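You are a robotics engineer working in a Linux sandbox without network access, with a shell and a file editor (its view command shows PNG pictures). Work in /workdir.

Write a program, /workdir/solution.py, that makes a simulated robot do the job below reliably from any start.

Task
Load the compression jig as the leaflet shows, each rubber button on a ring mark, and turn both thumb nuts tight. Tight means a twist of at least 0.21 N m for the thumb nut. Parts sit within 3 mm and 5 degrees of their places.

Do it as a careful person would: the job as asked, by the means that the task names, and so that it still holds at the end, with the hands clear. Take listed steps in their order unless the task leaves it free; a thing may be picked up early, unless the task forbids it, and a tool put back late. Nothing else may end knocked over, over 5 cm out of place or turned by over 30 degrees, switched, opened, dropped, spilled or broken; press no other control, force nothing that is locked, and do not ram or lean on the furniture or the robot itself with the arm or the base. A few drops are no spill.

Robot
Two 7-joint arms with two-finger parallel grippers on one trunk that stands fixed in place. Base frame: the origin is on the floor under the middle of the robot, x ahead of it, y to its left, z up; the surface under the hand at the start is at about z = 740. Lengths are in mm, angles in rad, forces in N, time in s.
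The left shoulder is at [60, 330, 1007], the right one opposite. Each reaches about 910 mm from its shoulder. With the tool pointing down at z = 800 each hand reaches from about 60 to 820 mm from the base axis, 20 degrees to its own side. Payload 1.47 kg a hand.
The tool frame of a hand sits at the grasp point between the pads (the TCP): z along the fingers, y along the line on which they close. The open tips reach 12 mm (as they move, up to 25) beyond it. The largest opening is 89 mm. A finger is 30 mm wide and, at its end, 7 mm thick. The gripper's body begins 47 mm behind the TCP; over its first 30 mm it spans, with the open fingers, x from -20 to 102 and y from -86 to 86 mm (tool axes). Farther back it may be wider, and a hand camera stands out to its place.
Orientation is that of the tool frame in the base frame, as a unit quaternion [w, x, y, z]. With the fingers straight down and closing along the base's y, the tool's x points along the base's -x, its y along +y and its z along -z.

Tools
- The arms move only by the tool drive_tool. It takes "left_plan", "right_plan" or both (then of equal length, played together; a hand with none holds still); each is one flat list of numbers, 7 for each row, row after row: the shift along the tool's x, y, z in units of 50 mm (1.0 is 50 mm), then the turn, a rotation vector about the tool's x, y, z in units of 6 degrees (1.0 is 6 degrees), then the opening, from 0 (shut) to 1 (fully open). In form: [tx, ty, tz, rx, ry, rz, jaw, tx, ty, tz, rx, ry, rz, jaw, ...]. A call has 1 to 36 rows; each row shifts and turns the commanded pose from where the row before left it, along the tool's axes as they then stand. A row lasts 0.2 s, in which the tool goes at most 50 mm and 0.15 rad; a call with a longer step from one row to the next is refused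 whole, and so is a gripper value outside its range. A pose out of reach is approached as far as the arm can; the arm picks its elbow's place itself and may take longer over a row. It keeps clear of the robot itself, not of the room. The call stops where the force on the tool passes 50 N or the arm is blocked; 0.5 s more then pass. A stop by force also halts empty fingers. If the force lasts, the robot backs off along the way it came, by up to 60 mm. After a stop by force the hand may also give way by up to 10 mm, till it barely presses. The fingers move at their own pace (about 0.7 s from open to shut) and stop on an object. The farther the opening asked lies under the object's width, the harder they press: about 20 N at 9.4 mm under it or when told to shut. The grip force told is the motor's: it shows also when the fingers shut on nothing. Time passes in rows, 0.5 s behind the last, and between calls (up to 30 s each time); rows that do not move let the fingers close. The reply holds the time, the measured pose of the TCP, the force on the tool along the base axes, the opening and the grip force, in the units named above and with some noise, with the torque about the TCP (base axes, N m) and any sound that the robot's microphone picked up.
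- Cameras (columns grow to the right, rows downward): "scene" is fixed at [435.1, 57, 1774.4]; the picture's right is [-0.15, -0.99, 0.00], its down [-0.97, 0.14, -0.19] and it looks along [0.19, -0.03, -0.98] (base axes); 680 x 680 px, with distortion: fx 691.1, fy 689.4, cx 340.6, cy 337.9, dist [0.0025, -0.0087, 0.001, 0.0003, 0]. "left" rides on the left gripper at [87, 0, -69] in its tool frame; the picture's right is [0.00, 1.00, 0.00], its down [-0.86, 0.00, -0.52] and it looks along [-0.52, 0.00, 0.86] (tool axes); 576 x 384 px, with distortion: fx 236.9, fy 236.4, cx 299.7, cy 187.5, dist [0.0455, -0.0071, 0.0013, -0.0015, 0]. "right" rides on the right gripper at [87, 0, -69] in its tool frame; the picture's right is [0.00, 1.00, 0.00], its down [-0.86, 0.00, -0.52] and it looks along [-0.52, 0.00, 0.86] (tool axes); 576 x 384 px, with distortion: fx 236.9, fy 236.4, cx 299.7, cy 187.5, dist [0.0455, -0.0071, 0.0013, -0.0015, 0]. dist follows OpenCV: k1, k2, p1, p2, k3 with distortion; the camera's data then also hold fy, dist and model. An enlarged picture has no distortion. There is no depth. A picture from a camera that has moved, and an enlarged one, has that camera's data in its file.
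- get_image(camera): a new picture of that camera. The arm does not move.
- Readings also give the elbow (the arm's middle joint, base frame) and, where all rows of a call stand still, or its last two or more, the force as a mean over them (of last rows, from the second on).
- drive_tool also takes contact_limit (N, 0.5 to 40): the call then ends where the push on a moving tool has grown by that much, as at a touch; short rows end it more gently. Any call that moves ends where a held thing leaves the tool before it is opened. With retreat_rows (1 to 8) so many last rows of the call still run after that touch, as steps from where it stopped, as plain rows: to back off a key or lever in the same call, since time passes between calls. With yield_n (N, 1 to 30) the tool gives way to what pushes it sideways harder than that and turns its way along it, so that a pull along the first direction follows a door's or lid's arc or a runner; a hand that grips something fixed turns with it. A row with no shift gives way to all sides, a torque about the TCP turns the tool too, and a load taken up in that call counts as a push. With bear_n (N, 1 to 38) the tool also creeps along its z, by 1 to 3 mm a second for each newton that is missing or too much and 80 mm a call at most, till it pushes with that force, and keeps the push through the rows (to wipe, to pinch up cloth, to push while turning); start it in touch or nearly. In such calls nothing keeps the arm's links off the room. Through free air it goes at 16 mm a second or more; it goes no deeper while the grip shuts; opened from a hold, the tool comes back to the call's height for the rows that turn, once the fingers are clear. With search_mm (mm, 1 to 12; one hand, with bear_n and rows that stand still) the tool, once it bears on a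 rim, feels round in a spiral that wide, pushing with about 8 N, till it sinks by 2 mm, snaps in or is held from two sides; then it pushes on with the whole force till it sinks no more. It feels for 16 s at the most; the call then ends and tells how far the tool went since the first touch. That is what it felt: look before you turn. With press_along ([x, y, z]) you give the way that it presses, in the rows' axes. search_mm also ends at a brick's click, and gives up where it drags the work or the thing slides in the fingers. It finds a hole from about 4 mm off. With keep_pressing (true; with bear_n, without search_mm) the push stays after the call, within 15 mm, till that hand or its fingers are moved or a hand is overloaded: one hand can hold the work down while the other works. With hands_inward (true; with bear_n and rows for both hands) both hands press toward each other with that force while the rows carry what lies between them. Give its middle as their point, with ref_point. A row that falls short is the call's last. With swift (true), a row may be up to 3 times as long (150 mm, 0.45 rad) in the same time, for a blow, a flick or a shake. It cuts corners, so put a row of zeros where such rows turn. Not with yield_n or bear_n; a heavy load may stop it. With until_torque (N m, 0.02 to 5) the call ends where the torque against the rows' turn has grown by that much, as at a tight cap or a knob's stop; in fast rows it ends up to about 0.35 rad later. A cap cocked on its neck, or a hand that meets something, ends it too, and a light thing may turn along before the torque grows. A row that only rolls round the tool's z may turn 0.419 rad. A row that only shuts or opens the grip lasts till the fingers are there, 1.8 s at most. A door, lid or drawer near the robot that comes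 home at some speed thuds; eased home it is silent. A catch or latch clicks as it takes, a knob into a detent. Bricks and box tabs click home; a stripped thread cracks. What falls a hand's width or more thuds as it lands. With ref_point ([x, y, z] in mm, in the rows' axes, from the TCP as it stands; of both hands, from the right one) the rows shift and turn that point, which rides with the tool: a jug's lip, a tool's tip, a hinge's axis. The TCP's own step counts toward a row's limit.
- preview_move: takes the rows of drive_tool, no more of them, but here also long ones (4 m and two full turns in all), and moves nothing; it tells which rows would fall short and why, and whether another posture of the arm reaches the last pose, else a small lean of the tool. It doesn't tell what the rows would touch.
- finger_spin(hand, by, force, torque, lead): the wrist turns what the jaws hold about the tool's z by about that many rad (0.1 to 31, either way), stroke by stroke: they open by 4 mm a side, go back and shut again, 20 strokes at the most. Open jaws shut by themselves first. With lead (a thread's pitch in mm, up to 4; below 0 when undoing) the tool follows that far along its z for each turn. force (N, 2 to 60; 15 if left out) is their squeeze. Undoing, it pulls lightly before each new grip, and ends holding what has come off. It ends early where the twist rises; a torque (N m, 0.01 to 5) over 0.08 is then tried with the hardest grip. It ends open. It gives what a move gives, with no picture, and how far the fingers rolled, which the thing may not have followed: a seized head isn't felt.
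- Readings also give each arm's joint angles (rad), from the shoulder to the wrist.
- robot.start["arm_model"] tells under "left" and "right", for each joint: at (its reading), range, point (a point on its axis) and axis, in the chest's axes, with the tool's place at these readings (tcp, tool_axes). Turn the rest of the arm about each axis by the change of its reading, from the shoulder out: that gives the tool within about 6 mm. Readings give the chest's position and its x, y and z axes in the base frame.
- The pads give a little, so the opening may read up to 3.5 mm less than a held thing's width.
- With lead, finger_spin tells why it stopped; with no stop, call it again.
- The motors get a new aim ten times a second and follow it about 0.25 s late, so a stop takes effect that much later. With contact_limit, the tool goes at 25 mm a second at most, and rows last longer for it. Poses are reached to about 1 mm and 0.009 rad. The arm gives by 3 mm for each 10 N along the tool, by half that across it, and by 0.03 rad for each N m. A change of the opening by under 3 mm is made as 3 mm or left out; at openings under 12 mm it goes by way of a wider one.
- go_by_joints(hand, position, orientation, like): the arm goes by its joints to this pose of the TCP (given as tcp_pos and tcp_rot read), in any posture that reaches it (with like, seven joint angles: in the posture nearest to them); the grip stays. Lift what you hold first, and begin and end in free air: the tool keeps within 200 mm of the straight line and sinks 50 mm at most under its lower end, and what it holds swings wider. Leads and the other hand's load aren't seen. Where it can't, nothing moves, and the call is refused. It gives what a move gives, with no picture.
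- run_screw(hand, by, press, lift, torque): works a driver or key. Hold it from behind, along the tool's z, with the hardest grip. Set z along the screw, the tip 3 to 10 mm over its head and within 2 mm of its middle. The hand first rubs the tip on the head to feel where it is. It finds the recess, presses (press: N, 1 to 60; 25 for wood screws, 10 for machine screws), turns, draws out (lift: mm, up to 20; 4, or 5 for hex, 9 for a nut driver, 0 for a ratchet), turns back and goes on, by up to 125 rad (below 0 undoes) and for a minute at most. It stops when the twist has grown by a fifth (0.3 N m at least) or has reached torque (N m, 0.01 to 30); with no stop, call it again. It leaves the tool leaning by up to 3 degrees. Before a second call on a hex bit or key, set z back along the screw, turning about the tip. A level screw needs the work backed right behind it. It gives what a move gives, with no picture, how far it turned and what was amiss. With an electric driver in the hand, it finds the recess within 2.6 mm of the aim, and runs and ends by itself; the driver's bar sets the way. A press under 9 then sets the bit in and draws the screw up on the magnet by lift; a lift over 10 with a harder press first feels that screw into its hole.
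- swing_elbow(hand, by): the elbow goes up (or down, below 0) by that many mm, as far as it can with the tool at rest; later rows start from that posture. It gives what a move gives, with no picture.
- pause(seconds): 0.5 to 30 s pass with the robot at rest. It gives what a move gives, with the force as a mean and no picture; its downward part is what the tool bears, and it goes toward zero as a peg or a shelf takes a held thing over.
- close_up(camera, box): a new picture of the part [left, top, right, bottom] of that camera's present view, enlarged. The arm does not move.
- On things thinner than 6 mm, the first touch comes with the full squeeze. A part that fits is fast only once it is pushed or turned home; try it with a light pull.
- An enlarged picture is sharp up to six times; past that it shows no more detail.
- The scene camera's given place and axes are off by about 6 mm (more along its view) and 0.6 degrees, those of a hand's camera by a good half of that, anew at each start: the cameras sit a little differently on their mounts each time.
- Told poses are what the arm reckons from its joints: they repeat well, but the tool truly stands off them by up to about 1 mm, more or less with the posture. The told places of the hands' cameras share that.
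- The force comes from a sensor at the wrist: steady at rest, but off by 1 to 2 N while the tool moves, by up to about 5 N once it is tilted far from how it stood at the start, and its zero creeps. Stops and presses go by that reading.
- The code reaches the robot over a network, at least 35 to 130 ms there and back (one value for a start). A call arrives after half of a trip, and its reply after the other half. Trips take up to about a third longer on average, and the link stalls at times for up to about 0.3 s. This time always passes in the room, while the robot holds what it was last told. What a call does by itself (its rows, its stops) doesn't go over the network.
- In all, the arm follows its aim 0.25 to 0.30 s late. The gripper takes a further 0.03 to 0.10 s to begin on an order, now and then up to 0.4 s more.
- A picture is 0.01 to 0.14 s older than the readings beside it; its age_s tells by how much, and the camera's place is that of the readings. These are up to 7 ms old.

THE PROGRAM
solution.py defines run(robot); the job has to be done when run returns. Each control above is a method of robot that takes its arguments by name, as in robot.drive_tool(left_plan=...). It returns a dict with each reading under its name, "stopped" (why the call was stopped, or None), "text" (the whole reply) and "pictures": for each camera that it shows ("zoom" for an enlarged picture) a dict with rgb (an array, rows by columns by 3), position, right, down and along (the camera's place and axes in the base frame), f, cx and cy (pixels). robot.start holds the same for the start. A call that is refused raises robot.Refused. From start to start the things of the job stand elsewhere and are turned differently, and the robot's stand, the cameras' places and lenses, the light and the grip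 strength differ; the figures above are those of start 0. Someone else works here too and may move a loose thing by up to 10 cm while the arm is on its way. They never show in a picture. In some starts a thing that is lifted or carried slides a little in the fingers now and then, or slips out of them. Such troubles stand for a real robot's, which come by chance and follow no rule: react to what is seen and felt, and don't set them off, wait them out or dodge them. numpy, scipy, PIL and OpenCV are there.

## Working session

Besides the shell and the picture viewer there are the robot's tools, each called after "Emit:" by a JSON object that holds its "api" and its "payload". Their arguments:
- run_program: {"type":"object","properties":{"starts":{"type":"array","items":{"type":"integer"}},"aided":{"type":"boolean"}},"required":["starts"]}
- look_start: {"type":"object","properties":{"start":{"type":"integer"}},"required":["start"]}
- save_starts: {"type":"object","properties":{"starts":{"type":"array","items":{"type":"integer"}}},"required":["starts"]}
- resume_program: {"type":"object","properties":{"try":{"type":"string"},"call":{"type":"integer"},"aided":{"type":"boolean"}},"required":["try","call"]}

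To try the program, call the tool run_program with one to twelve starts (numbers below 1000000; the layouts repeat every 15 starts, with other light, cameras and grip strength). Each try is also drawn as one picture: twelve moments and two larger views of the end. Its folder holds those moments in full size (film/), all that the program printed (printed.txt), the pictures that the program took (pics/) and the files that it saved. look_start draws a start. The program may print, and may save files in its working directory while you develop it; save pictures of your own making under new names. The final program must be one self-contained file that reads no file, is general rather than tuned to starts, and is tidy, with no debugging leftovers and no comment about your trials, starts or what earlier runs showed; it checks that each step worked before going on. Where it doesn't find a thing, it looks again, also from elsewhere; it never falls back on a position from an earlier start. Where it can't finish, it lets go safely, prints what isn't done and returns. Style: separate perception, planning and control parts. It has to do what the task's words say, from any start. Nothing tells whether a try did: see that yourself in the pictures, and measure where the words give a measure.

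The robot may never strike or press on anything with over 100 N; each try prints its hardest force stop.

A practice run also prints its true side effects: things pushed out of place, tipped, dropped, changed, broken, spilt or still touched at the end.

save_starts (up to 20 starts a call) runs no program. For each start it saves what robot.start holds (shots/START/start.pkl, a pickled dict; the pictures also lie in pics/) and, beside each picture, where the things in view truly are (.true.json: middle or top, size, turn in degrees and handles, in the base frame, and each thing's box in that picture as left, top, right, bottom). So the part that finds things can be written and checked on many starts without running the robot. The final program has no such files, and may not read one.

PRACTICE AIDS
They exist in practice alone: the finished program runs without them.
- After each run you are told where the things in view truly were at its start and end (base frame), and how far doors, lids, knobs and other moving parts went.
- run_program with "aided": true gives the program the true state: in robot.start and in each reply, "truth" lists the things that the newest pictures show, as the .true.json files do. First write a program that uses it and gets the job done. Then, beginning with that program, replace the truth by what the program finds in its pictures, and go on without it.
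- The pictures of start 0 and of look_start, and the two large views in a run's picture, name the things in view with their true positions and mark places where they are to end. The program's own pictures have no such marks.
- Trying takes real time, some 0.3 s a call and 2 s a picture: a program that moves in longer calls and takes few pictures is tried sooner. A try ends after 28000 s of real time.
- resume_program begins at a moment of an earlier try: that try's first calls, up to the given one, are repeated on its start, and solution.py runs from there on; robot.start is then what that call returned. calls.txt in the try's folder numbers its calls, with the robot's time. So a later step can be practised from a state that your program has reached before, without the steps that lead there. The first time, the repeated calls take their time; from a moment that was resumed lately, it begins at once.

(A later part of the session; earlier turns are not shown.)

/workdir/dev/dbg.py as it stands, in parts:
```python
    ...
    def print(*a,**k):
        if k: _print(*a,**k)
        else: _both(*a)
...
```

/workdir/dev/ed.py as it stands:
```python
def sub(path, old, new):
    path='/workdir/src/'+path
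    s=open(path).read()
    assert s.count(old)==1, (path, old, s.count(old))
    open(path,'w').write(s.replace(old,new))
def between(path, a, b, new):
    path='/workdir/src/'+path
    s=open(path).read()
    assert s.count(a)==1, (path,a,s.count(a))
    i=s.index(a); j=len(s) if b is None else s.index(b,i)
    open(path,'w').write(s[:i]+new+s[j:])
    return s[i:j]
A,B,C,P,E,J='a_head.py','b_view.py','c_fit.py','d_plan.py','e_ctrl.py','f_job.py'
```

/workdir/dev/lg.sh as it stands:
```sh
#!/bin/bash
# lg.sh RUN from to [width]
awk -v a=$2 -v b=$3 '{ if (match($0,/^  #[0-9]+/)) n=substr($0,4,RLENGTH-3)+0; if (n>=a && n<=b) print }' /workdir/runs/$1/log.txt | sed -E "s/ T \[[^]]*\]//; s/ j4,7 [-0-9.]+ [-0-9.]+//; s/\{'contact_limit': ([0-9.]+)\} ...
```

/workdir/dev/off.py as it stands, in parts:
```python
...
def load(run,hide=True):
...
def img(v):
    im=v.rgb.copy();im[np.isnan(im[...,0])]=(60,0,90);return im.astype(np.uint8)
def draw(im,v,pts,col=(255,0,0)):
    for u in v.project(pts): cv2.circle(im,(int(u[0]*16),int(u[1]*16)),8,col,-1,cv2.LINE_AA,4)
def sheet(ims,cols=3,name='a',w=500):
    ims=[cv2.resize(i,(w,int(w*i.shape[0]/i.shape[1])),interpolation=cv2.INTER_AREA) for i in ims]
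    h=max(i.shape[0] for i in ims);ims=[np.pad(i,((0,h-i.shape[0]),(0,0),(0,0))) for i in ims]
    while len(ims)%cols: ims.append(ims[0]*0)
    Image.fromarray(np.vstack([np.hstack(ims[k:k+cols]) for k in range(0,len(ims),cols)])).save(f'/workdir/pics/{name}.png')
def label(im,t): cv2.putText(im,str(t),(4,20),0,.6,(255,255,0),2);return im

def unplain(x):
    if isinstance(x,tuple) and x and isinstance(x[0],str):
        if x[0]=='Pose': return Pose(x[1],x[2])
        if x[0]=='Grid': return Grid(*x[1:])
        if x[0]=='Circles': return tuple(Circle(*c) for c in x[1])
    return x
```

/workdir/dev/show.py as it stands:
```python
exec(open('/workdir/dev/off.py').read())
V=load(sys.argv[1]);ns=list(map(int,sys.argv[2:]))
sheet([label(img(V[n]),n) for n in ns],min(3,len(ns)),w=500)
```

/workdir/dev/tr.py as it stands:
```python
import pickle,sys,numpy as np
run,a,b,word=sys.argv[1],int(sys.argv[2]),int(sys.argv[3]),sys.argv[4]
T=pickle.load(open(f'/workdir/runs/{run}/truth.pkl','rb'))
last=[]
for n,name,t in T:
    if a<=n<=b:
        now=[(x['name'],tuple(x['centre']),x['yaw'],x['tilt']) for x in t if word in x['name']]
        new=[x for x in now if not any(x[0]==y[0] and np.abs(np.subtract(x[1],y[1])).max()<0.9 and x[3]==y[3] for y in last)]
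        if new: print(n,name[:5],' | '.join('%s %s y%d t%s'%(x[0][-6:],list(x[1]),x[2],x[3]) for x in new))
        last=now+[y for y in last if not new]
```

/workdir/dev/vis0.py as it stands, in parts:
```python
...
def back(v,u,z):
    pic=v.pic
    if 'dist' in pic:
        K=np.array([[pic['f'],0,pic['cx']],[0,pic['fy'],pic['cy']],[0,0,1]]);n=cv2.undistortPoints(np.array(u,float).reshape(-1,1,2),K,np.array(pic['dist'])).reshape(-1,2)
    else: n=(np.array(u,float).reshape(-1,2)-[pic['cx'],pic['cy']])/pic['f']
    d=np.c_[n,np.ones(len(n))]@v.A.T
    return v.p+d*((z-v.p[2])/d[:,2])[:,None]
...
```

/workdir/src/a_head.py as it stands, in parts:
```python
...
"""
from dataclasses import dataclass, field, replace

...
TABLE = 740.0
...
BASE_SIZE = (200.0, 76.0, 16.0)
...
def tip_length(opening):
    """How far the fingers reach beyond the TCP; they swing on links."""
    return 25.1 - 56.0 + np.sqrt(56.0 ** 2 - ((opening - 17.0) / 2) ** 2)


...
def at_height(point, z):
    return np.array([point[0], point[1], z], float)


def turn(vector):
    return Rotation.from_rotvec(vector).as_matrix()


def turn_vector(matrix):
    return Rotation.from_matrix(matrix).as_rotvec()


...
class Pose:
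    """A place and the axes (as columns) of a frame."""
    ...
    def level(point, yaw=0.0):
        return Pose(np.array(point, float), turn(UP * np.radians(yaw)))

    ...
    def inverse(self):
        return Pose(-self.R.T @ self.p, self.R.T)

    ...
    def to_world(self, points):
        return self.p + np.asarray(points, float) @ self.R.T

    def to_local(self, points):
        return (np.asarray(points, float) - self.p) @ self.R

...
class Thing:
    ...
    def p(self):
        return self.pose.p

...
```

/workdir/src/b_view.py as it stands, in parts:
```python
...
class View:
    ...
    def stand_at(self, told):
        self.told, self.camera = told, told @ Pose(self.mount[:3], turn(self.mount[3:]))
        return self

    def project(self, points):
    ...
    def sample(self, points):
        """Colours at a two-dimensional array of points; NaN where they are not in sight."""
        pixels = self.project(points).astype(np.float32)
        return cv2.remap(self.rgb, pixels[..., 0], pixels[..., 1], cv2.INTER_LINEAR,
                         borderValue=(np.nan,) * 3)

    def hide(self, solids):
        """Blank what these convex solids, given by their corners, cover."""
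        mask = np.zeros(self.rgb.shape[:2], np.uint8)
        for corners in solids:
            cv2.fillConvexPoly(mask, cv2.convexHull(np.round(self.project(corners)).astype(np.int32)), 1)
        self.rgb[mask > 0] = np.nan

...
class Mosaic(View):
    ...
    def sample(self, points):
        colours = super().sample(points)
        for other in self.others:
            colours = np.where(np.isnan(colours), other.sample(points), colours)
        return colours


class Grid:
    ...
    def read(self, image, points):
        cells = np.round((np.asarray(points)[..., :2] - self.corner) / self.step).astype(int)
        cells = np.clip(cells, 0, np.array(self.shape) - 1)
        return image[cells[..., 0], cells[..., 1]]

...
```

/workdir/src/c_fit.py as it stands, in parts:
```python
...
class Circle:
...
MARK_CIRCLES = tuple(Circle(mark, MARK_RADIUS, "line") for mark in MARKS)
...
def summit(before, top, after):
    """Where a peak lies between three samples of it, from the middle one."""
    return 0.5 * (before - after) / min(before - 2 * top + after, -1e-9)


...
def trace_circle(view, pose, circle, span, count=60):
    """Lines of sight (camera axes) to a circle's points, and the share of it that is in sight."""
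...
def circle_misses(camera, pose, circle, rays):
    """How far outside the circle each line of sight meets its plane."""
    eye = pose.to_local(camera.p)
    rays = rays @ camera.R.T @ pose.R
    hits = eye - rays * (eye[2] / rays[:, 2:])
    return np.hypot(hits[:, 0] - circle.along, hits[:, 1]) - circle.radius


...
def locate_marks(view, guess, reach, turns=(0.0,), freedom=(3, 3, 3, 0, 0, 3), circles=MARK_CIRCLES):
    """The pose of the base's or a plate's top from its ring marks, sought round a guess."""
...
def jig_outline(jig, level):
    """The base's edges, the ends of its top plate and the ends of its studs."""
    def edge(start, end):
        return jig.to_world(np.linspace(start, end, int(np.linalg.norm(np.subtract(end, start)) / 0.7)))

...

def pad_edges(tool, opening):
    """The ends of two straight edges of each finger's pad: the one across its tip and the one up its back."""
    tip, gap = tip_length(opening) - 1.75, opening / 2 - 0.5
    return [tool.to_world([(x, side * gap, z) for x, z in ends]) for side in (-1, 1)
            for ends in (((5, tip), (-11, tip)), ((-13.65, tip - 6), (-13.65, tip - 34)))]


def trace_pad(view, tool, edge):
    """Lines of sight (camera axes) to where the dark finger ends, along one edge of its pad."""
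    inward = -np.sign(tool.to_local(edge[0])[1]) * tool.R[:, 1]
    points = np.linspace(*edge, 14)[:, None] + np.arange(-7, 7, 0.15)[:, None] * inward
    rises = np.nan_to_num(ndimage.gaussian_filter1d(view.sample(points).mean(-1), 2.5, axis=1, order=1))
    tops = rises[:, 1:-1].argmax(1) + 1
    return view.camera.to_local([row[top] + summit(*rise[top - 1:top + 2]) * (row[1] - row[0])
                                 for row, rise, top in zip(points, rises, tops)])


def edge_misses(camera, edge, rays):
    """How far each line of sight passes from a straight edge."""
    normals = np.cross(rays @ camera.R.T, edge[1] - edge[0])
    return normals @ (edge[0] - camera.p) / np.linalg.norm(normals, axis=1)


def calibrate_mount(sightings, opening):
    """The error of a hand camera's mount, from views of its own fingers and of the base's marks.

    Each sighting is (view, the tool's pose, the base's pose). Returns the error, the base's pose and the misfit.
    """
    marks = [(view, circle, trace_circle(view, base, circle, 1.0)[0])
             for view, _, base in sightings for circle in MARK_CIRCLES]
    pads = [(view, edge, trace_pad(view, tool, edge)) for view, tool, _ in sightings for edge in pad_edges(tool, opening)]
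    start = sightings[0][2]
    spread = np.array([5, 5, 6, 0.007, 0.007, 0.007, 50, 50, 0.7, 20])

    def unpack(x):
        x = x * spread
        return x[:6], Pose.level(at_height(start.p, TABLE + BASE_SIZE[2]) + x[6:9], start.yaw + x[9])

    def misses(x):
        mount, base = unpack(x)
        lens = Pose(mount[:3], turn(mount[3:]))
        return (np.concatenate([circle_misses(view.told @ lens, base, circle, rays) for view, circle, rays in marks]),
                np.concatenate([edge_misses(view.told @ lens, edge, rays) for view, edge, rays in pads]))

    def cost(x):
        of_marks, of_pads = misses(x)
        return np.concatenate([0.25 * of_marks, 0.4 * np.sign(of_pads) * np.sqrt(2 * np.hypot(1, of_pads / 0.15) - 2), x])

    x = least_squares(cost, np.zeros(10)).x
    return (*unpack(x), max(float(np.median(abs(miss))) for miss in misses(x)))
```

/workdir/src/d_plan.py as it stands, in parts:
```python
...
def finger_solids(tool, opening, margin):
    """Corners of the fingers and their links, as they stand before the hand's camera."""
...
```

```bash
cd /workdir; cat > dev/t9.py <<'E'
exec(open('/workdir/dev/off.py').read())
def sightings_of(run,side):
    V=load(run,hide=False);S=[]
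    for n,v in V.items():
        if v.side==side and len(S)<3 and v.args and v.args[0][0]=='locate_marks':
            a=[unplain(x) for x in v.args[0][1]]
            S.append((v,v.tool,locate_marks(v,*a)[0]))
    return S,S[0][0].width
if __name__=='__main__':
    ims=[]
    for run,side in (('022_start4024','left'),('022_start4023','left'),('022_start4023','right'),('022_start4011','left')):
        S,w=sightings_of(run,side)
        m,b,miss=calibrate_mount(S,w);print(run,side,m[:3],m[3:]*1000,b.p,miss)
        v,tool,_=S[0];k=3
        im=cv2.resize(img(v),None,fx=k,fy=k,interpolation=cv2.INTER_CUBIC)
        for e in pad_edges(tool,w):
            for u in v.project(np.linspace(*e,14)): cv2.circle(im,tuple(((u+.5)*k).astype(int)),2,(255,0,0),-1)
            for u in v.project(v.camera.to_world(trace_pad(v,tool,e))): cv2.circle(im,tuple(((u+.5)*k).astype(int)),2,(0,255,0),-1)
        ims.append(im[170*k:384*k,130*k:470*k])
    sheet(ims,2,w=800)
E
python dev/t9.py
```

```text
022_start4024 left [-4.23  1.07  5.53] [-0.81  3.13 -0.12] [756.91 -15.16 755.15] 0.566147486291019
022_start4023 left [-2.12 -2.22  4.22] [  8.83  20.95 -31.36] [759.1  -14.81 757.6 ] 0.7623898632470958Traceback (most recent call last):
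  File "/workdir/dev/t9.py", line 12, in <module>
    S,w=sightings_of(run,side)
        ~~~~~~~~~~~~^^^^^^^^^^
  File "/workdir/dev/t9.py", line 8, in sightings_of
    return S,S[0][0].width
             ~^^^
IndexError: list index out of range
```

View /workdir/pics/a.png

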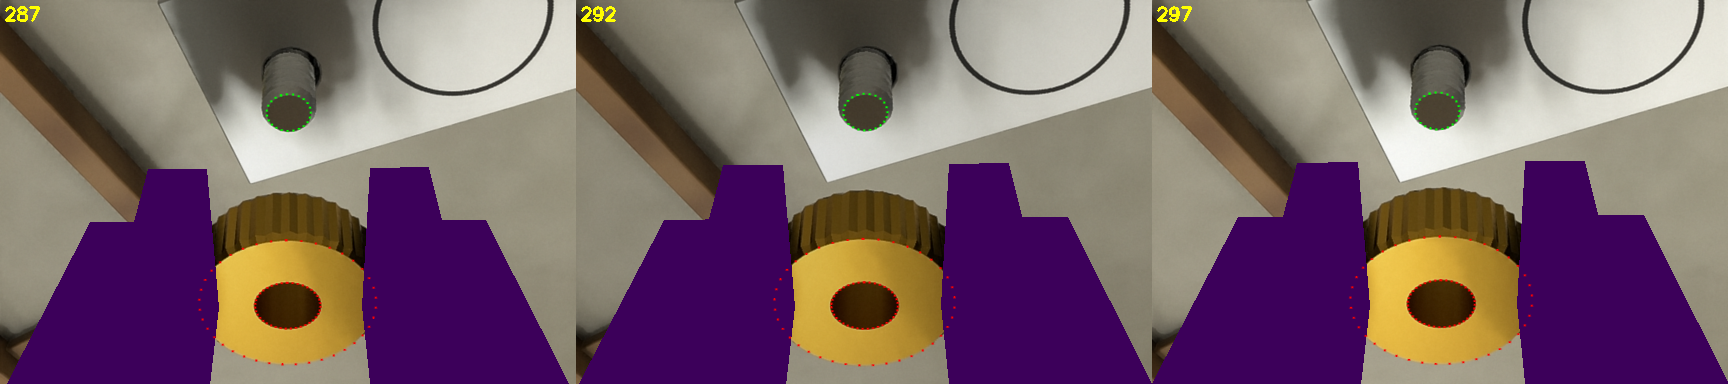

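```bash
cd /workdir; sed -i "s/('022_start4023','right')/('022_start4024','right')/" dev/t9.py; python dev/t9.py
```

```text
022_start4024 left [-4.23  1.07  5.53] [-0.81  3.13 -0.12] [756.91 -15.16 755.15] 0.566147486291019
022_start4023 left [-2.12 -2.22  4.22] [  8.83  20.95 -31.36] [759.1  -14.81 757.6 ] 0.7623898632470958
022_start4024 right [ 1.03 -0.    1.07] [-2.98 -2.5   2.64] [757.68 -15.62 755.85] 0.1565665581163029
022_start4011 left [-3.36  1.86 -2.92] [1.5  2.92 4.13] [759.12 -14.88 756.09] 0.1717359399052086
```

View /workdir/pics/a.png

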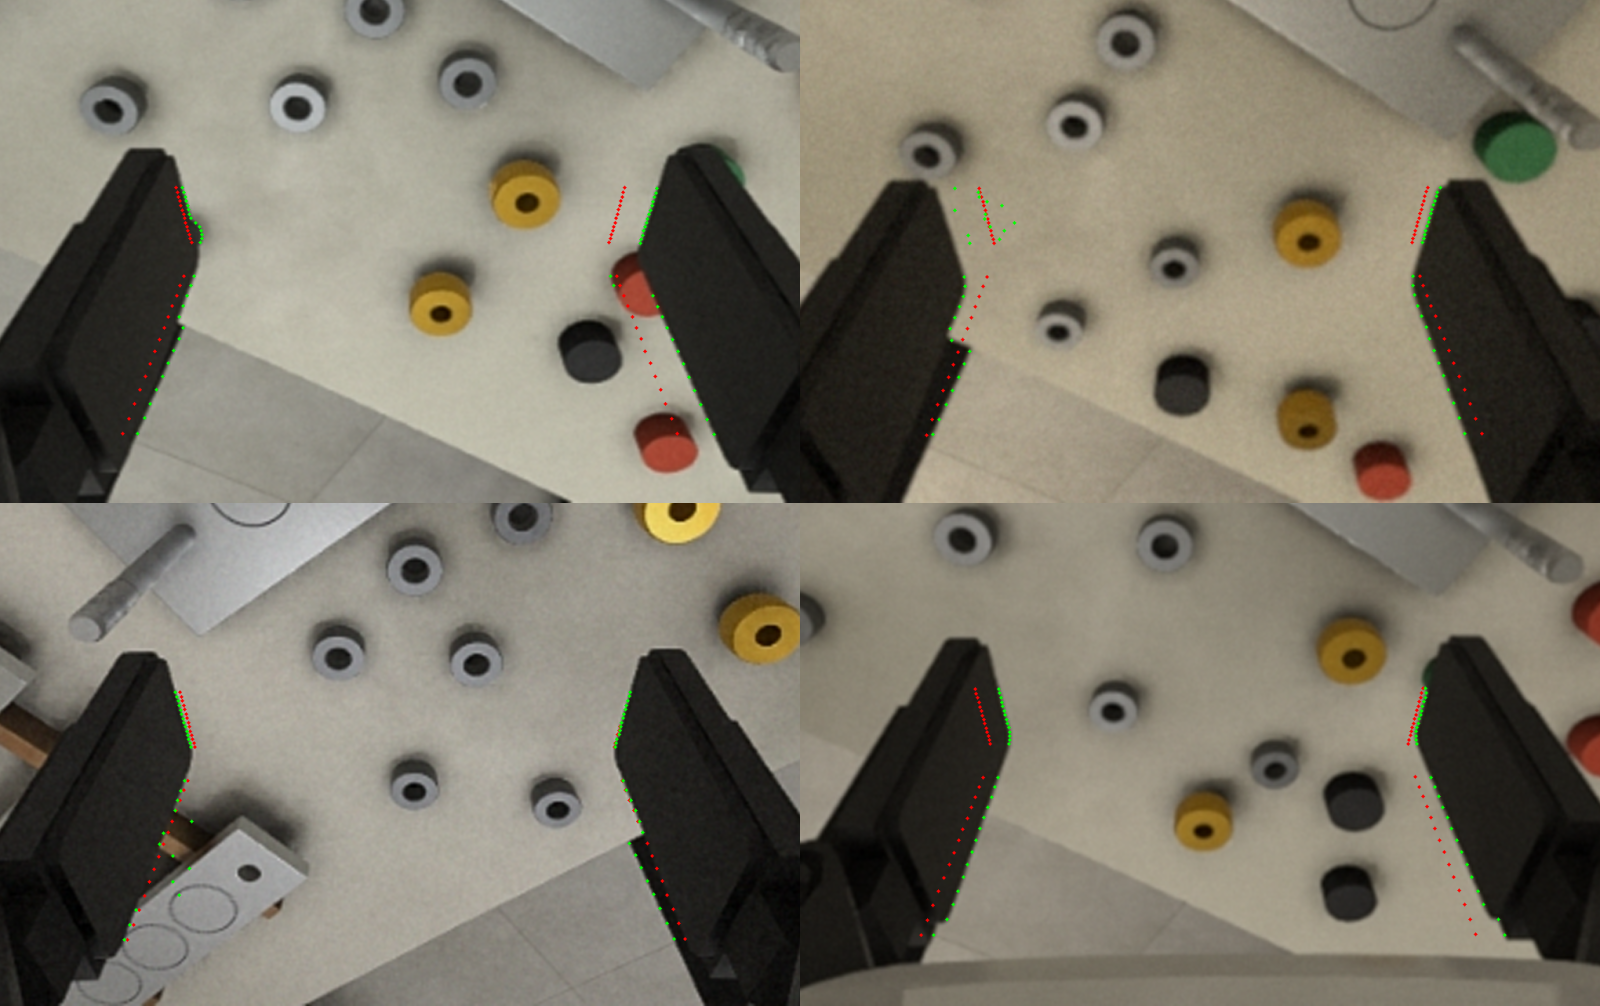

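```bash
cd /workdir; python - <<'E'
exec(open('dev/ed.py').read())
between(C,'def trace_pad(','def edge_misses','''def trace_pad(view, edge, span):
    """Lines of sight (camera axes) to where the dark finger ends, along one edge of its pad."""
    points = np.linspace(*edge, 14)[:, None] - np.arange(-span, span, 0.15)[:, None] * [0, np.sign(edge[0, 1]), 0]
    rises = np.nan_to_num(ndimage.gaussian_filter1d(view.sample(points).mean(-1), 2.5, axis=1, order=1))
    tops = rises[:, 1:-1].argmax(1) + 1
    return view.camera.to_local([row[top] + summit(*rise[top - 1:top + 2]) * (row[1] - row[0])
                                 for row, rise, top in zip(points, rises, tops)])


''')
between(C,'def pad_edges(','def trace_pad','''def pad_edges(opening):
    """Two straight edges of each finger's pad in the tool's frame: one across its tip and one up its back."""
    tip, gap = tip_length(opening) - 1.75, opening / 2 - 0.5
    return [np.array([(x, side * gap, z) for x, z in ends]) for side in (-1, 1)
            for ends in (((5, tip), (-11, tip)), ((-13.65, tip - 6), (-13.65, tip - 34)))]


''')
between(C,'def calibrate_mount(',None,'''def calibrate_mount(sightings, opening):
    """The error of a hand camera's mount, from views of its own fingers and of the base's marks.

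    Each sighting is (view, the tool's pose, the base's pose).
    Returns the error, the base's pose and the misfit.
    """
    marks = [(view, circle, trace_circle(view, base, circle, 1.0)[0])
             for view, _, base in sightings for circle in MARK_CIRCLES]
    first, tool, start = sightings[0]
    fingers = copy(first).stand_at(tool.inverse() @ first.told)
    fingers.rgb = np.max([view.rgb for view, _, _ in sightings], axis=0)    # only the fingers stay dark in all
    spread = np.array([5, 5, 6, 0.007, 0.007, 0.007, 50, 50, 0.7, 20])

    def unpack(x):
        x = x * spread
        return x[:6], Pose.level(at_height(start.p, TABLE + BASE_SIZE[2]) + x[6:9], start.yaw + x[9])

    def misses(x):
        mount, base = unpack(x)
        lens = Pose(mount[:3], turn(mount[3:]))
        return (np.concatenate([circle_misses(view.told @ lens, base, circle, rays) for view, circle, rays in marks]),
                np.concatenate([edge_misses(fingers.told @ lens, edge, rays) for edge, rays in pads]))

    def cost(x):
        of_marks, of_pads = misses(x)
        softened = np.sign(of_pads) * np.sqrt(2 * np.hypot(1, of_pads / 0.15) - 2)
        return np.concatenate([0.25 * of_marks, 0.7 * softened, x])

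    x = np.zeros(10)
    for span in (16.0, 5.0, 2.0):
        fingers.mount = unpack(x)[0]
        pads = [(edge, trace_pad(fingers.stand_at(fingers.told), edge, span)) for edge in pad_edges(opening)]
        x = least_squares(cost, x).x
    return (*unpack(x), max(float(np.median(abs(miss))) for miss in misses(x)))


''')
sub(A,'from dataclasses import','from copy import copy\nfrom dataclasses import')
E
cat > dev/t9.py <<'E'
exec(open('/workdir/dev/off.py').read())
def sightings_of(V,side):
    S=[]
    for n,v in V.items():
        if v.side==side and len(S)<3 and v.args and v.args[0][0]=='locate_marks':
            a=[unplain(x) for x in v.args[0][1]]
            S.append((v,v.tool,locate_marks(v,*a)[0]))
    return S
for run in sorted(glob.glob('/workdir/runs/02[02]_*')):
    run=run.split('/')[-1];V=load(run,hide=False)
    for side in ('left','right'):
        S=sightings_of(V,side)
        if len(S)<3: continue
        m,b,miss=calibrate_mount(S,S[0][0].width)
        dz=[];dx=[]
        for n,v in V.items():
            if v.side!=side: continue
            for name,a in v.args:
                a=[unplain(x) for x in a]
                if name=='locate_marks' and len(a)==5 and a[1]==16:
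                    v.mount=m;v.stand_at(v.told);v.hide(finger_solids(v.tool,v.width,1.2))
                    dz.append(locate_marks(v,a[0],16,a[2],(3,3,5,0,0,3),a[4])[0].p[2]-762)
        print(run[-4:],side[0],m[:3],m[3:]*1000,b.p,'%.2f'%miss,np.round(dz[:3],1))
E
python dev/t9.py | sed 's/  */ /g'
```

```text
4005 l [ -5.71 -16.66 -26.16] [-84.06 36.95 -15. ] [762.74 -17.57 761.04] 2.70 []
4005 r [ 5.64 -20.64 -28.88] [-98.23 -33.6 11.88] [760.27 -12.75 761.16] 3.23 []
4006 l [ 0.02 -12.13 -30.5 ] [-65.12 -9.17 -0.85] [760.25 -16.69 761.05] 2.81 [-3.9 -1.8 -2.7]
4006 r [ 2.04 -19.2 -31.29] [-97.44 -16.38 21.01] [760.74 -14.61 760.08] 2.99 []
4009 l [ -2.74 -13.43 -33.16] [-64.07 18.99 4.44] [761.31 -19.14 763.34] 3.54 [ 2.8 -1.8 0.3]
4009 r [ 6.07 -12.59 -36.04] [-63.59 -27.03 12.11] [762.48 -13.7 761.83] 3.27 []
4011 l [ 0.35 -17.52 -25.77] [-88.72 -7.31 1.31] [762.97 -16.72 758.98] 2.18 []
4011 r [ 13.31 -16.53 -30.24] [-90.36 -64.28 -4.61] [761.87 -12.44 762.42] 3.51 []
4015 l [-16.32 -20.95 -4.01] [-84.37 62.77 -11.89] [758.76 -14.3 753.66] 1.12 [3.9 3.6 4. ]
4015 r [ 4.41 -17.77 -30.4 ] [-82.47 -19.1 26.48] [760.92 -13.9 760.93] 2.87 []
4018 l [ 2.07 -17.11 -17.28] [-60.68 -2.06 -11.43] [759.76 -16.2 758.79] 1.83 [-0.2 0.9 3. ]
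4018 r [ 8.01 -16.47 -29.05] [-89.38 -37.2 -4.95] [761.96 -12.03 761.38] 3.09 []
4005 l [2.42 0.97 3.91] [ 3.4 -0.55 2.17] [757.42 -16.22 756.16] 0.18 [-0.1 -1.4 -1.6]
4005 r [-1.85 0.84 3.41] [ 0.63 -4.62 6.07] [757.8 -15.02 755.75] 0.11 []
4011 l [-2.87 1.74 -3.08] [0.69 1.05 4.74] [759.08 -14.95 756.15] 0.11 [-2. -1.9 -1.8]
4011 r [-4.21 2.03 4.84] [ 2.37 1.9 -7.12] [757.62 -14.93 755.94] 0.12 []
4021 l [ 4.04 -0.22 1.45] [ 1.15 -2.61 -0.78] [757.12 -15.63 755.76] 0.13 [-1.1 -1.1 -1.2]
4021 r [3.01 0.89 2.04] [ 1.71 -0.41 -0.41] [757.48 -15.1 755.9 ] 0.13 []
4022 l [-3.54 -2.11 3.08] [1.32 4.02 1.95] [757.19 -16.6 755.93] 0.10 []
4022 r [ 0.66 -0.63 10.69] [ 9. -4.42 -4.56] [758.06 -15.69 756.06] 0.07 []
4023 l [ 2.88 -3.54 7.28] [ 4.68 -0.56 -0.25] [757.62 -16.33 756.14] 0.14 []
4024 l [-3.79 1.08 5.85] [-0.22 1.46 0.89] [756.85 -15.26 754.99] 0.61 [-2.2 2.7 3.2]
4024 r [0.61 0.08 1.18] [-2.4 -1.09 3.51] [757.66 -15.6 755.81] 0.06 []
4027 l [-3.5 3.34 -2.86] [-5.01 -1.04 -0.45] [758.32 -15.61 755.97] 0.08 [-0.6 -0.1 -0.3]
4027 r [-0.37 -0.24 -2.08] [ 0.2 3.48 -5.83] [757.43 -14.78 755.94] 0.14 []
4028 l [ 1.36 -2.72 0.26] [1.08 4.53 3.81] [758.01 -15.1 755.89] 0.10 [-0.8 -0.5 -0.6]
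4028 r [ 3.67 -0.83 -4.39] [ 3.5 -0.11 -4.4 ] [757.88 -14.73 756.16] 0.14 []
4029 l [ 0.62 2.91 -2.98] [ 3.48 -0.45 4.08] [758.36 -15.57 756.25] 0.19 [-0. 0.2 -0.5]
4029 r [-2.18 -3.71 4.87] [-2.02 -1.71 0.25] [757.64 -14.06 756.45] 0.36 []
4031 l [ 1.62 -1.84 -4.2 ] [-1.23 -3.25 3.28] [757.65 -15.14 755.67] 0.12 [-1. -0.3 -0.6]
4031 r [-3.46 1.05 4.39] [ 4.36 -5.34 -1.67] [757.56 -14.43 755.76] 0.15 [0.7 1. 0.9]
4032 l [ 0.23 4.46 -4.85] [ 0.25 1.35 -3.91] [758.19 -16.05 756.14] 0.12 [-0.4 -0.1 -0.5]
4032 r [ 0.23 2.26 -8.79] [ 0.4 -4.5 5.53] [758.53 -15.73 756. ] 0.13 []
4034 l [-1.76 0.13 1.69] [ 2.09 0.29 -2.45] [757.11 -15.05 755.92] 0.12 []
4034 r [-2.79 3.2 -0.26] [-0.21 -6.55 6.73] [759.22 -14.81 756.14] 0.21 []
```

```bash
cd /workdir; sed -n 1,22p runs/022_start4024/log.txt | cut -c1-150; python dev/tr.py 022_start4024 0 25 jig | cut -c1-200;  sed -n 14,26p runs/022_start4029/log.txt | cut -c1-150; grep -h "age_s" runs/022_start4024/pics/00[0-9]_left.json runs/022_start4024/pics/01[0-9]_left.json | cut -c1-600 | head -3
```

```text
  #1 drive l t4 n18 [330.  430.7 930.2] F [-0.1, -0.1, 0.2] T [0.0, -0.03, 0.01] w 89.0 0.0 j4,7 2.683 -1.189  
  #2 drive r t8 n18 [ 330.2 -429.8  929.8] F [-0.1, -0.3, 0.4] T [0.05, 0.0, 0.01] w 89.0 0.0 j4,7 2.667 -0.953  
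    = survey_bench nut(648,-121)0.98 nut(577,-125)0.98 red(561,-282)0.97 red(638,-202)0.96 red(765,-197)0.96 bla(589,-208)0.96 bla(791,-358)0.95 bla(6
  #5 drive l t15 n19 [693.2 -20.1 878.2] F [-0.1, 0.6, 0.4] T [-0.1, -0.01, -0.01] w 89.0 0.1 j4,7 0.754 1.145  
  #6 look l f237
    = locate_marks [761.71 -17.2  760.11] [12.71 -8.63  4.11] [0.   0.   0.05] q1.00
  #7 drive l t18 n13 [723.   24.4 872.8] F [-0.6, 0.2, -0.3] T [-0.05, -0.09, 0.01] w 89.0 0.0 j4,7 1.415 -0.37  
  #8 look l f237
    = locate_marks [756.1  -18.06 759.25] [-0.86  5.61  3.25] [0.   0.   0.18] q1.00
  #9 drive l t21 n12 [694.7  25.6 883.3] F [-0.4, -0.3, 0.0] T [0.03, -0.06, 0.01] w 89.0 0.0 j4,7 0.759 -1.401  
  #10 look l f237
    = locate_marks [752.13 -17.19 758.31] [0.89 3.96 2.31] [ 0.    0.   -0.21] q1.00
    = calibrate_mount [-4.23  1.07  5.53] [-0.81  3.13 -0.12] [756.91 -15.16 755.15] 90.14415685767864 0.566147486291019
  #11 drive l t26 n18 [329.7 430.6 931.3] F [0.3, 0.2, 0.2] T [-0.04, 0.04, -0.01] w 89.0 0.2 j4,7 2.684 -1.518  
  #12 drive r t30 n19 [711.1 -14.3 881.3] F [0.0, 0.1, 0.1] T [-0.01, 0.0, 0.0] w 89.0 0.0 j4,7 0.726 1.014  
  #13 look r f237
    = locate_marks [758.82 -15.62 756.47] [-0.47 -1.91  0.47] [0.   0.   0.19] q1.00
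  #14 drive r t34 n13 [717.9 -55.3 871.7] F [-0.4, -0.3, -0.2] T [0.07, -0.05, 0.0] w 89.0 0.1 j4,7 1.511 -0.679  
  #15 look r f237
    = locate_marks [757.84 -14.76 756.89] [0.87 0.97 0.89] [ 0.    0.   -0.03] q1.00
  #16 drive r t37 n12 [705.1 -51.7 883.6] F [-0.1, -0.5, -0.1] T [0.08, 0.01, -0.01] w 89.0 0.0 j4,7 0.773 -1.517  
  #17 look r f237
1 drive g base [758.0, -15.0, 785.0] y-90 t0
  #11 drive l t26 n18 [327.9 429.2 927.8] F [0.0, -0.4, -0.2] T [0.07, 0.02, 0.0] w 88.9 0.1 j4,7 2.707 -1.431  
  #12 drive r t31 n19 [709.8 -13.3 879.5] F [0.2, 0.2, 0.3] T [-0.06, 0.02, 0.0] w 88.9 0.0 j4,7 0.745 0.974  
  #13 look r f237
    = locate_marks [754.95 -15.8  762.37] [-0.08  3.36  6.37] [0.   0.   0.36] q1.00
  #14 drive r t34 n13 [714.8 -54.8 872.8] F [0.1, 0.0, 0.0] T [-0.03, 0.02, 0.01] w 88.9 0.1 j4,7 1.517 -0.752  
  #15 look r f237
    = locate_marks [757.22 -17.11 761.69] [-1.33 -2.26  5.69] [0.   0.   0.06] q1.00
  #16 drive r t37 n12 [706.9 -54.2 883.6] F [-0.3, 0.0, 0.0] T [-0.01, -0.04, -0.01] w 88.9 0.0 j4,7 0.752 -1.567  
  #17 look r f237
    = locate_marks [760.39 -13.98 763.1 ] [ 3.1  -3.19  7.1 ] [ 0.    0.   -0.11] q1.00
    = calibrate_mount [-2.38 -3.97  4.86] [-3.28 -0.75 -0.5 ] [757.63 -14.03 756.43] 90.40313238207426 0.34206871865540656
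  #18 drive r t42 n18 [ 329.2 -429.9  928.3] F [-0.1, 0.2, 0.0] T [-0.04, 0.0, 0.0] w 88.9 0.1 j4,7 2.69 -1.161  
    = survey_bench nut(528,-130)0.98 nut(639,-116)0.98 red(681,-298)0.96 red(614,-252)0.96 red(738,-176)0.96 gre(791,-177)0.95 gre(697,-358)0.95 bla(6
{"position": [291.5, 102.3, 1159.1], "right": [-0.0032, 1.0, -0.0021], "down": [0.8584, 0.0039, 0.513], "along": [0.5131, -0.0002, -0.8584], "f": 236.9, "cx": 299.7, "cy": 187.5, "fy": 236.4, "dist": [0.0455, -0.0071, 0.0013, -0.0015, 0], "model": "radial", "age_s": 0.021}
{"position": [754.9, 19.1, 961.5], "right": [0.541, -0.841, -0.006], "down": [-0.7835, -0.5066, 0.3598], "along": [-0.3057, -0.1899, -0.933], "f": 236.9, "cx": 299.7, "cy": 187.5, "fy": 236.4, "dist": [0.0455, -0.0071, 0.0013, -0.0015, 0], "model": "radial", "age_s": 0.046}
{"position": [756.4, -12.2, 972.3], "right": [-0.7234, -0.6904, -0.0028], "down": [-0.6865, 0.7189, 0.1095], "along": [-0.0736, 0.0811, -0.994], "f": 236.9, "cx": 299.7, "cy": 187.5, "fy": 236.4, "dist": [0.0455, -0.0071, 0.0013, -0.0015, 0], "model": "radial", "age_s": 0.023}
```

```bash
cd /workdir; grep -B3 "left the" runs/022_start4024/log.txt runs/022_start4031/log.txt runs/022_start4021/log.txt -h | sed -E "s/ T \[[^]]*\]//; s/ j4,7 [-0-9.]+ [-0-9.]+//" | cut -c1-130; python dev/tr.py 022_start4024 222 232 plate | cut -c1-200;  python dev/tr.py 022_start4031 318 328 plate | cut -c1-200; dev/lg.sh 022_start4024 755 775 130;  python dev/tr.py 022_start4024 755 775 plate | cut -c1-200
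```

```text
  #221 drive l t435 n5 [758.9 250.8 790.4] F [0.1, 0.5, -0.2] w 55.7 0.1  
  #222 drive l t437 n6 [758.7 251.  777.8] F [-0.2, 0.5, -0.4] w 55.7 0.0 {'contact_limit': 4.0} 
  #223 drive l t438 n1 [758.8 251.1 777.8] F [0.1, 0.7, -0.4] w 46.1 20.8  
  #224 drive l t440 n4 [758.8 252.1 801.9] F [-0.4, 0.4, -0.3] w 0.0 15.0  {'stopped': 'stopped in row 4 (left hand): the held thi
!! Setback: the plate part has left the left hand
--
  #717 drive l t1354 n8 [717.4  31.3 827.5] F [0.9, 2.1, 0.2] w 39.0 0.3 {'contact_limit': 4.0} 
  #718 drive l t1355 n1 [717.8  31.4 828. ] F [1.5, 2.1, 2.5] w 27.5 21.0  
  #719 drive l t1356 n4 [717.7  31.9 850.8] F [0.5, 2.0, -0.8] w 27.5 21.0  
  #720 drive l t1359 n14 [631.5  77.  785. ] F [1.1, 2.5, 0.3] w 0.0 16.7  {'stopped': 'stopped in row 13 (left hand): the held th
!! Setback: the green part has left the left hand
--
  #320 drive l t614 n6 [545.  199.4 774.3] F [0.8, 0.1, -0.2] w 56.4 0.1 {'contact_limit': 4.0} 
  #321 drive l t616 n1 [545.2 199.4 774.7] F [1.5, 0.2, -0.1] w 46.1 21.0  
  #322 drive l t617 n4 [544.6 199.6 797.9] F [0.8, -0.2, -5.2] w 46.1 20.7  
  #323 drive l t618 n14 [621.5 128.9 820.4] F [1.0, -0.8, 0.2] w 1.2 3.5  {'stopped': 'stopped in row 5 (left hand): the held thin
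!! Setback: the plate part has left the left hand
--
  #232 drive l t449 n6 [516.1  38.3 767.6] F [0.4, 0.3, 0.2] w 33.7 0.1 {'contact_limit': 4.0} 
  #233 drive l t450 n1 [516.   38.2 767.7] F [0.6, 0.3, 0.1] w 23.6 28.5  
  #234 drive l t452 n4 [515.1  39.4 791.8] F [0.2, -0.1, -0.3] w 23.6 28.4  
  #235 drive l t454 n11 [689.1  75.  873.6] F [0.5, 0.7, -0.2] w 0.0 22.7  {'stopped': 'stopped in row 9 (left hand): the held thi
!! Setback: the spacer part has left the left hand
222 drive  plate [600.0, 223.0, 758.0] y-82 t0 |  plate [719.0, -1.0, 772.0] y-90 t0
318 get_i  plate [545.0, 191.0, 758.0] y-90 t0 |  plate [719.0, -6.0, 793.0] y-90 t0
322 drive  plate [545.0, 192.0, 781.0] y-90 t0
323 drive  plate [578.0, 164.0, 758.0] y-90 t0
 #755 look l f237
 = marks [718.97 30.47 849.9 ] [-0.16 0.06 0.08] [0.04 0.14 -0.06] q0.67
 = stud [718.33 -77.87 829.5 ] [0.3 0.38 0. ] q0.43
 #756 l n9 [718.2 3.4 853.3] F [0.6, 1.6, -5.7] w 46.1 20.5 
 #757 l n7 [718.6 3.3 852.2] F [0.6, 1.6, -3.2] w 46.1 21.1 cl5.0 STOP4 the force on the tool cha
 #758 l n5 [718.6 3.3 852.2] F [1.0, 1.6, -3.0] w 46.1 21.3 cl5.0 STOP4 the force on the tool cha
 #759 l n3 [718.1 3.1 863.5] F [0.8, 1.5, -5.9] w 46.1 21.4 
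 #760 l n6 [719. 39.9 861. ] F [0.7, 1.5, -5.9] w 46.1 21.5 
 #761 look l f237
 = marks [718.66 30.42 850.13] [0.14 -0.16 -0.08] [-0.01 0.1 0.1 ] q0.64
 = stud [718.38 -77.94 829.5 ] [0.05 -0.08 0. ] q0.42
 #762 l n9 [718.6 3.7 853.1] F [0.6, 1.3, -5.9] w 46.1 20.8 
 #763 l n7 [718.7 3.7 852.3] F [0.9, 1.5, -3.3] w 46.1 20.9 cl5.0 STOP5 the force on the tool cha
 #764 l n5 [718.7 3.7 852.3] F [0.9, 1.6, -3.0] w 46.1 20.7 cl5.0 STOP4 the force on the tool cha
 #765 l n3 [718.5 3.7 863.5] F [0.9, 1.6, -6.0] w 46.1 20.8 
!! Setback: the plate does not go onto the stud
 #766 l n15 [601. 233.7 789.9] F [0.4, 1.7, -6.0] w 46.1 21.0 
 #767 l n8 [601.8 233.5 782.2] F [0.7, 1.4, -4.4] w 46.1 20.4 cl3.0 STOP7 the force on the tool cha
!! Setback: the plate part met something on its way down
!! Not done: the plate part met something on its way down
755 get_i  plate [719.0, 33.0, 842.0] y-90 t0 |  plate [719.0, -1.0, 772.0] y-90 t0
756 drive  plate [718.0, -3.0, 835.0] y-90 t0
757 drive  plate [719.0, -3.0, 834.0] y-90 t0
759 drive  plate [718.0, -4.0, 845.0] y-90 t0
760 drive  plate [719.0, 33.0, 843.0] y-90 t0
762 drive  plate [719.0, -3.0, 835.0] y-90 t0
763 drive  plate [719.0, -3.0, 834.0] y-90 t0
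765 drive  plate [719.0, -3.0, 845.0] y-90 t0
766 drive  plate [600.0, 227.0, 766.0] y-83 t1
767 drive  plate [601.0, 226.0, 758.0] y-83 t0
```

```bash
cd /workdir; grep -B1 "locate_jig" runs/022_start4024/log.txt | grep -v "^--" | paste - - | sed -E 's/ +/ /g' | cut -c1-110; python dev/tr.py 022_start4024 0 775 jig | cut -c1-200; grep -h locate_stud runs/022_start4024/log.txt | head -8;  python dev/show.py 022_start4024 755 761 742
```

```text
 #58 look r f433	 = locate_jig [758.13 -15.63 756. ] 90.1 [-0.09 0.01 0. ] [ 0. 0. -0.08] q0.77
 #77 look l f426	 = locate_jig [719.41 -0.5 756. ] 90.1 [ 0.28 -1.03 0. ] [ 0. 0. -0.02] q0.76
 #117 look l f425	 = locate_jig [719.09 -0.65 756. ] 90.1 [-0.15 0.31 0. ] [0. 0. 0.04] q0.75
 #198 look l f428	 = locate_jig [720.06 -1.59 756. ] 90.1 [-0.12 -0.25 0. ] [0. 0. 0.] q0.61
 #213 look r f431	 = locate_jig [719.43 -1.14 756. ] 89.9 [0.45 0.63 0. ] [ 0. 0. -0.23] q0.76
 #218 look l f426	 = locate_jig [719.87 -2.46 756. ] 89.9 [-1.32 -0.45 0. ] [0. 0. 0.] q0.58
 #228 look r f430	 = locate_jig [718.98 -1.02 756. ] 89.9 [1.43 0.89 0. ] [ 0. 0. -0.01] q0.72
 #233 look l f424	 = locate_jig [719.51 -3.06 756. ] 89.9 [-2.04 -0.54 0. ] [0. 0. 0.] q0.57
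 #323 look l f422	 = locate_jig [719.63 -3.67 756. ] 89.9 [-0.52 -2.14 0. ] [0. 0. 0.] q0.53
 #349 look l f422	 = locate_jig [719.42 -3.39 756. ] 89.9 [0.28 0.21 0. ] [0. 0. 0.] q0.53
 #397 look l f422	 = locate_jig [719.36 -3.47 756. ] 89.9 [-0.08 0.07 0. ] [0. 0. 0.] q0.54
 #412 look r f432	 = locate_jig [719.25 -1.3 756. ] 89.9 [2.16 0.12 0. ] [0. 0. 0.] q0.71
 #417 look l f424	 = locate_jig [719.18 -5.71 756. ] 89.9 [-4.41 0.05 0. ] [0. 0. 0.] q0.57
 #432 look r f431	 = locate_jig [718.92 -0.82 756. ] 89.9 [4.9 0.27 0. ] [0. 0. 0.03] q0.69
 #437 look l f425	 = locate_jig [719. -12.46 756. ] 88.9 [-11.64 -0.1 0. ] [ 0. 0. -1.] q0.51
 #483 look r f432	 = locate_jig [719.38 -1.55 756. ] 89.9 [10.92 -0.16 0. ] [0. 0. 1.01] q0.62
 #525 look l f423	 = locate_jig [719.14 -6.03 756. ] 89.9 [-4.49 0.23 0. ] [0. 0. 0.] q0.57
 #549 look l f425	 = locate_jig [719.11 -4.91 756. ] 89.9 [1.12 0.03 0. ] [0. 0. 0.] q0.53
 #573 look l f424	 = locate_jig [719.24 -4.73 756. ] 89.9 [ 0.18 -0.13 0. ] [0. 0. 0.] q0.54
 #599 look l f421	 = locate_jig [719.27 -5.07 756. ] 89.9 [-0.34 -0.03 0. ] [0. 0. 0.] q0.57
 #630 look r f433	 = locate_jig [719.22 -1.17 756. ] 89.9 [-6.43 0.39 0. ] [ 0. 0. -0.03] q0.70
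 #635 look l f421	 = locate_jig [724.71 -11.07 756. ] 89.9 [-9.89 -5.51 0. ] [0. 0. 0.] q0.53
 #671 look r f428	 = locate_jig [719.28 -1.01 756. ] 89.9 [10.05 5.45 0. ] [0. 0. 0.04] q0.66
 #713 look l f425	 = locate_jig [719.11 -6.07 756. ] 89.9 [-5.06 0.16 0. ] [0. 0. 0.] q0.54
 #724 look r f433	 = locate_jig [719.17 -0.99 756. ] 89.9 [ 5.08 -0.05 0. ] [0. 0. 0.02] q0.70
 #741 look l f424	 = locate_jig [719.08 -6.21 756. ] 89.9 [-5.22 0.09 0. ] [0. 0. 0.] q0.57
1 drive g base [758.0, -15.0, 785.0] y-90 t0
69 drive g base [749.0, -14.0, 785.0] y-89 t0
70 drive g base [731.0, -8.0, 785.0] y-89 t0
71 drive g base [719.0, -1.0, 785.0] y-90 t0
    = locate_stud [758.09 -87.58 829.5 ] [0.22 0.04 0.  ] q0.59
    = locate_stud [757.94  56.46 829.5 ] [0.24 0.04 0.  ] q0.67
    = locate_stud [718.18 -72.52 829.5 ] [-1.03  0.13  0.  ] q0.38
    = locate_stud [718.97 -73.19 829.5 ] [ 0.79 -0.67  0.  ] q0.73
    = locate_stud [719.69  70.53 829.5 ] [ 0.96 -0.28  0.  ] q0.75
    = locate_stud [719.59 -75.4  829.5 ] [-0.59 -1.81  0.  ] q0.28
    = locate_stud [718.62 -77.56 829.5 ] [-0.72 -2.51  0.  ] q0.36
    = locate_stud [719.09 -76.43 829.5 ] [0.47 1.14 0.  ] q0.35Traceback (most recent call last):
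  File "/workdir/dev/show.py", line 3, in <module>
    sheet([label(img(V[n]),n) for n in ns],min(3,len(ns)),w=500)
                     ~^^^
KeyError: 742
```

View /workdir/pics/a.png

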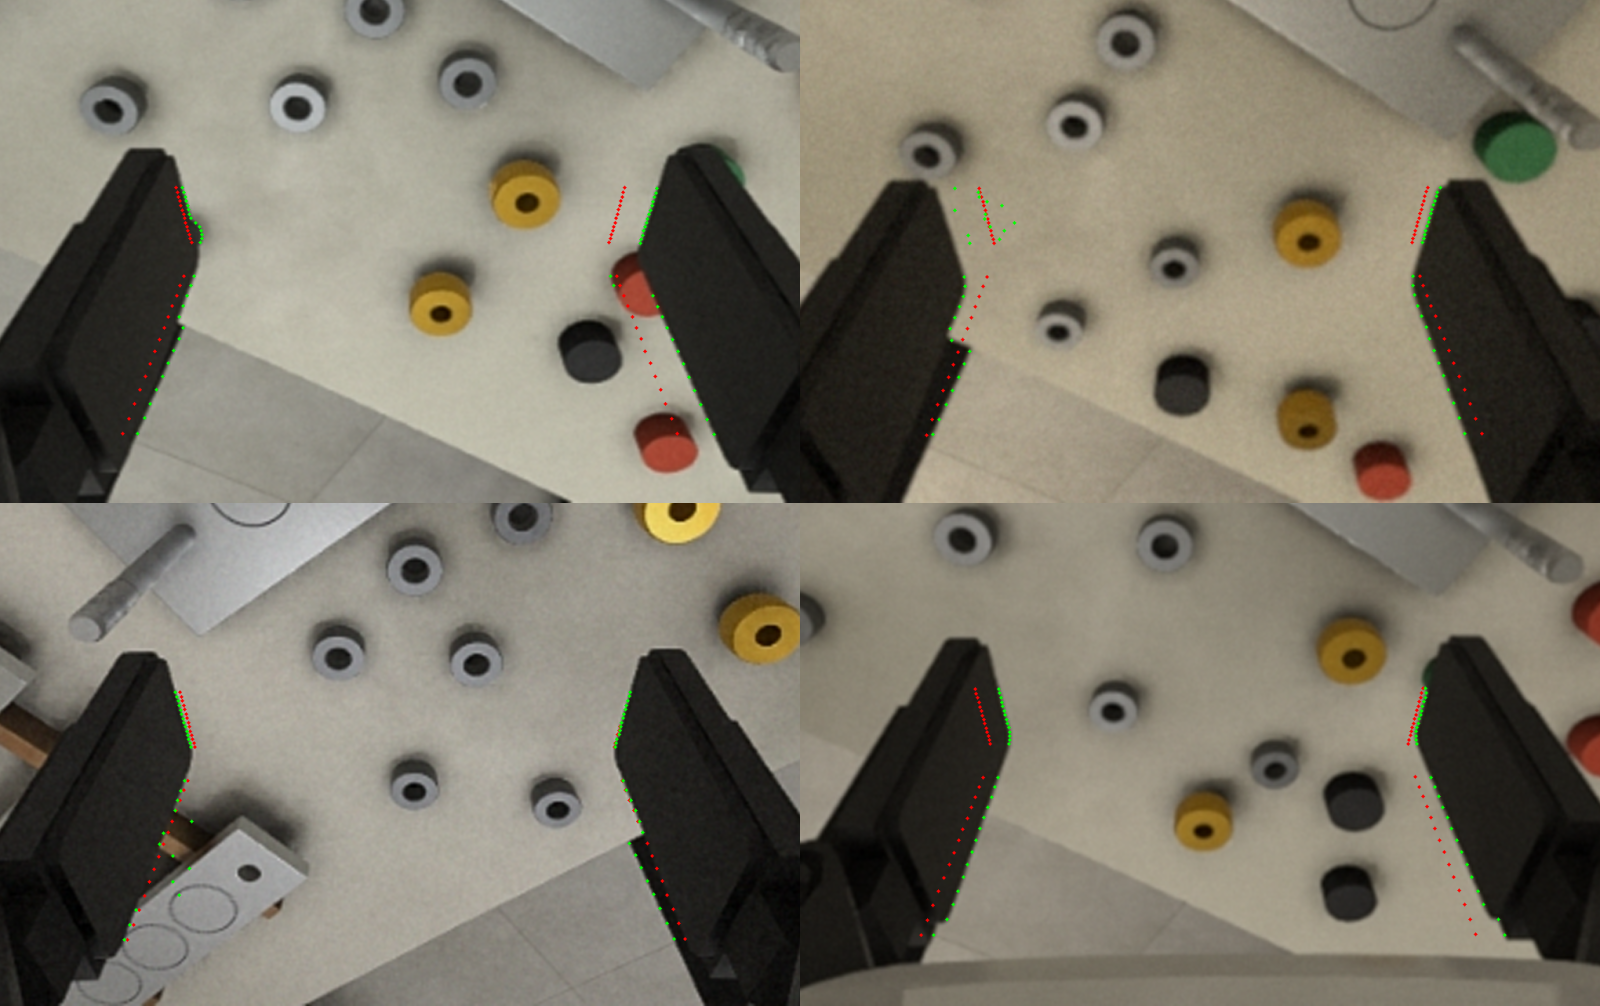

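```bash
cd /workdir; python - <<'E'
exec(open('dev/off.py').read())
V=load('022_start4024')
ims=[]
for n in (117,198,437,741,724,755):
    v=V[n];im=img(v);jig=Pose.level((719.2,-1,756),89.9)
    lv=v.args[0][1][1] if v.args[0][0]=='locate_jig' else 2
    for c in jig_outline(jig,lv): draw(im,v,c[::4])
    ims.append(label(im,n))
    print(n,v.tool.p,np.degrees(turn_vector((v.tool.inverse()@v.told).R.T@(V[117].tool.inverse()@V[117].told).R)),v.mount)
sheet(ims,3,w=576)
E
grep -E "#(116|197|436|740) " runs/022_start4024/log.txt | cut -c1-150
```

```text
117 [672.3  -2.1 881.5] [0. 0. 0.] [-4.23  1.07  5.53 -0.    0.   -0.  ]
198 [676.2  -0.4 882.1] [ 0.02 -0.06 -0.06] [-4.23  1.07  5.53 -0.    0.   -0.  ]
437 [673.3  -1.  881.6] [ 0.08 -0.03 -0.04] [-4.23  1.07  5.53 -0.    0.   -0.  ]
741 [673.9  -1.6 881.6] [-0.02 -0.06 -0.06] [-4.23  1.07  5.53 -0.    0.   -0.  ]
724 [673.2  -5.4 881.4] [0.02 0.03 0.03] [ 1.03 -0.    1.07 -0.   -0.    0.  ]
755 [719.1  39.9 860.6] [ 0.03 -0.03 -0.07] [-4.23  1.07  5.53 -0.    0.   -0.  ]
  #116 drive l t233 n18 [672.3  -2.1 881.5] F [0.4, 0.9, 0.1] T [-0.13, 0.05, -0.05] w 89.0 0.1 j4,7 1.475 0.737  
  #197 drive l t387 n18 [676.2  -0.4 882.1] F [0.5, 0.9, 0.4] T [-0.12, 0.09, -0.04] w 89.0 0.0 j4,7 1.424 0.161  
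  #436 drive l t839 n18 [673.3  -1.  881.6] F [1.4, 1.6, 0.7] T [-0.2, 0.23, -0.08] w 89.0 0.0 j4,7 1.389 -0.042  
  #740 drive l t1399 n13 [673.9  -1.6 881.6] F [1.6, 2.8, 0.0] T [-0.37, 0.21, -0.14] w 88.3 0.1 j4,7 1.374 -0.045  
```

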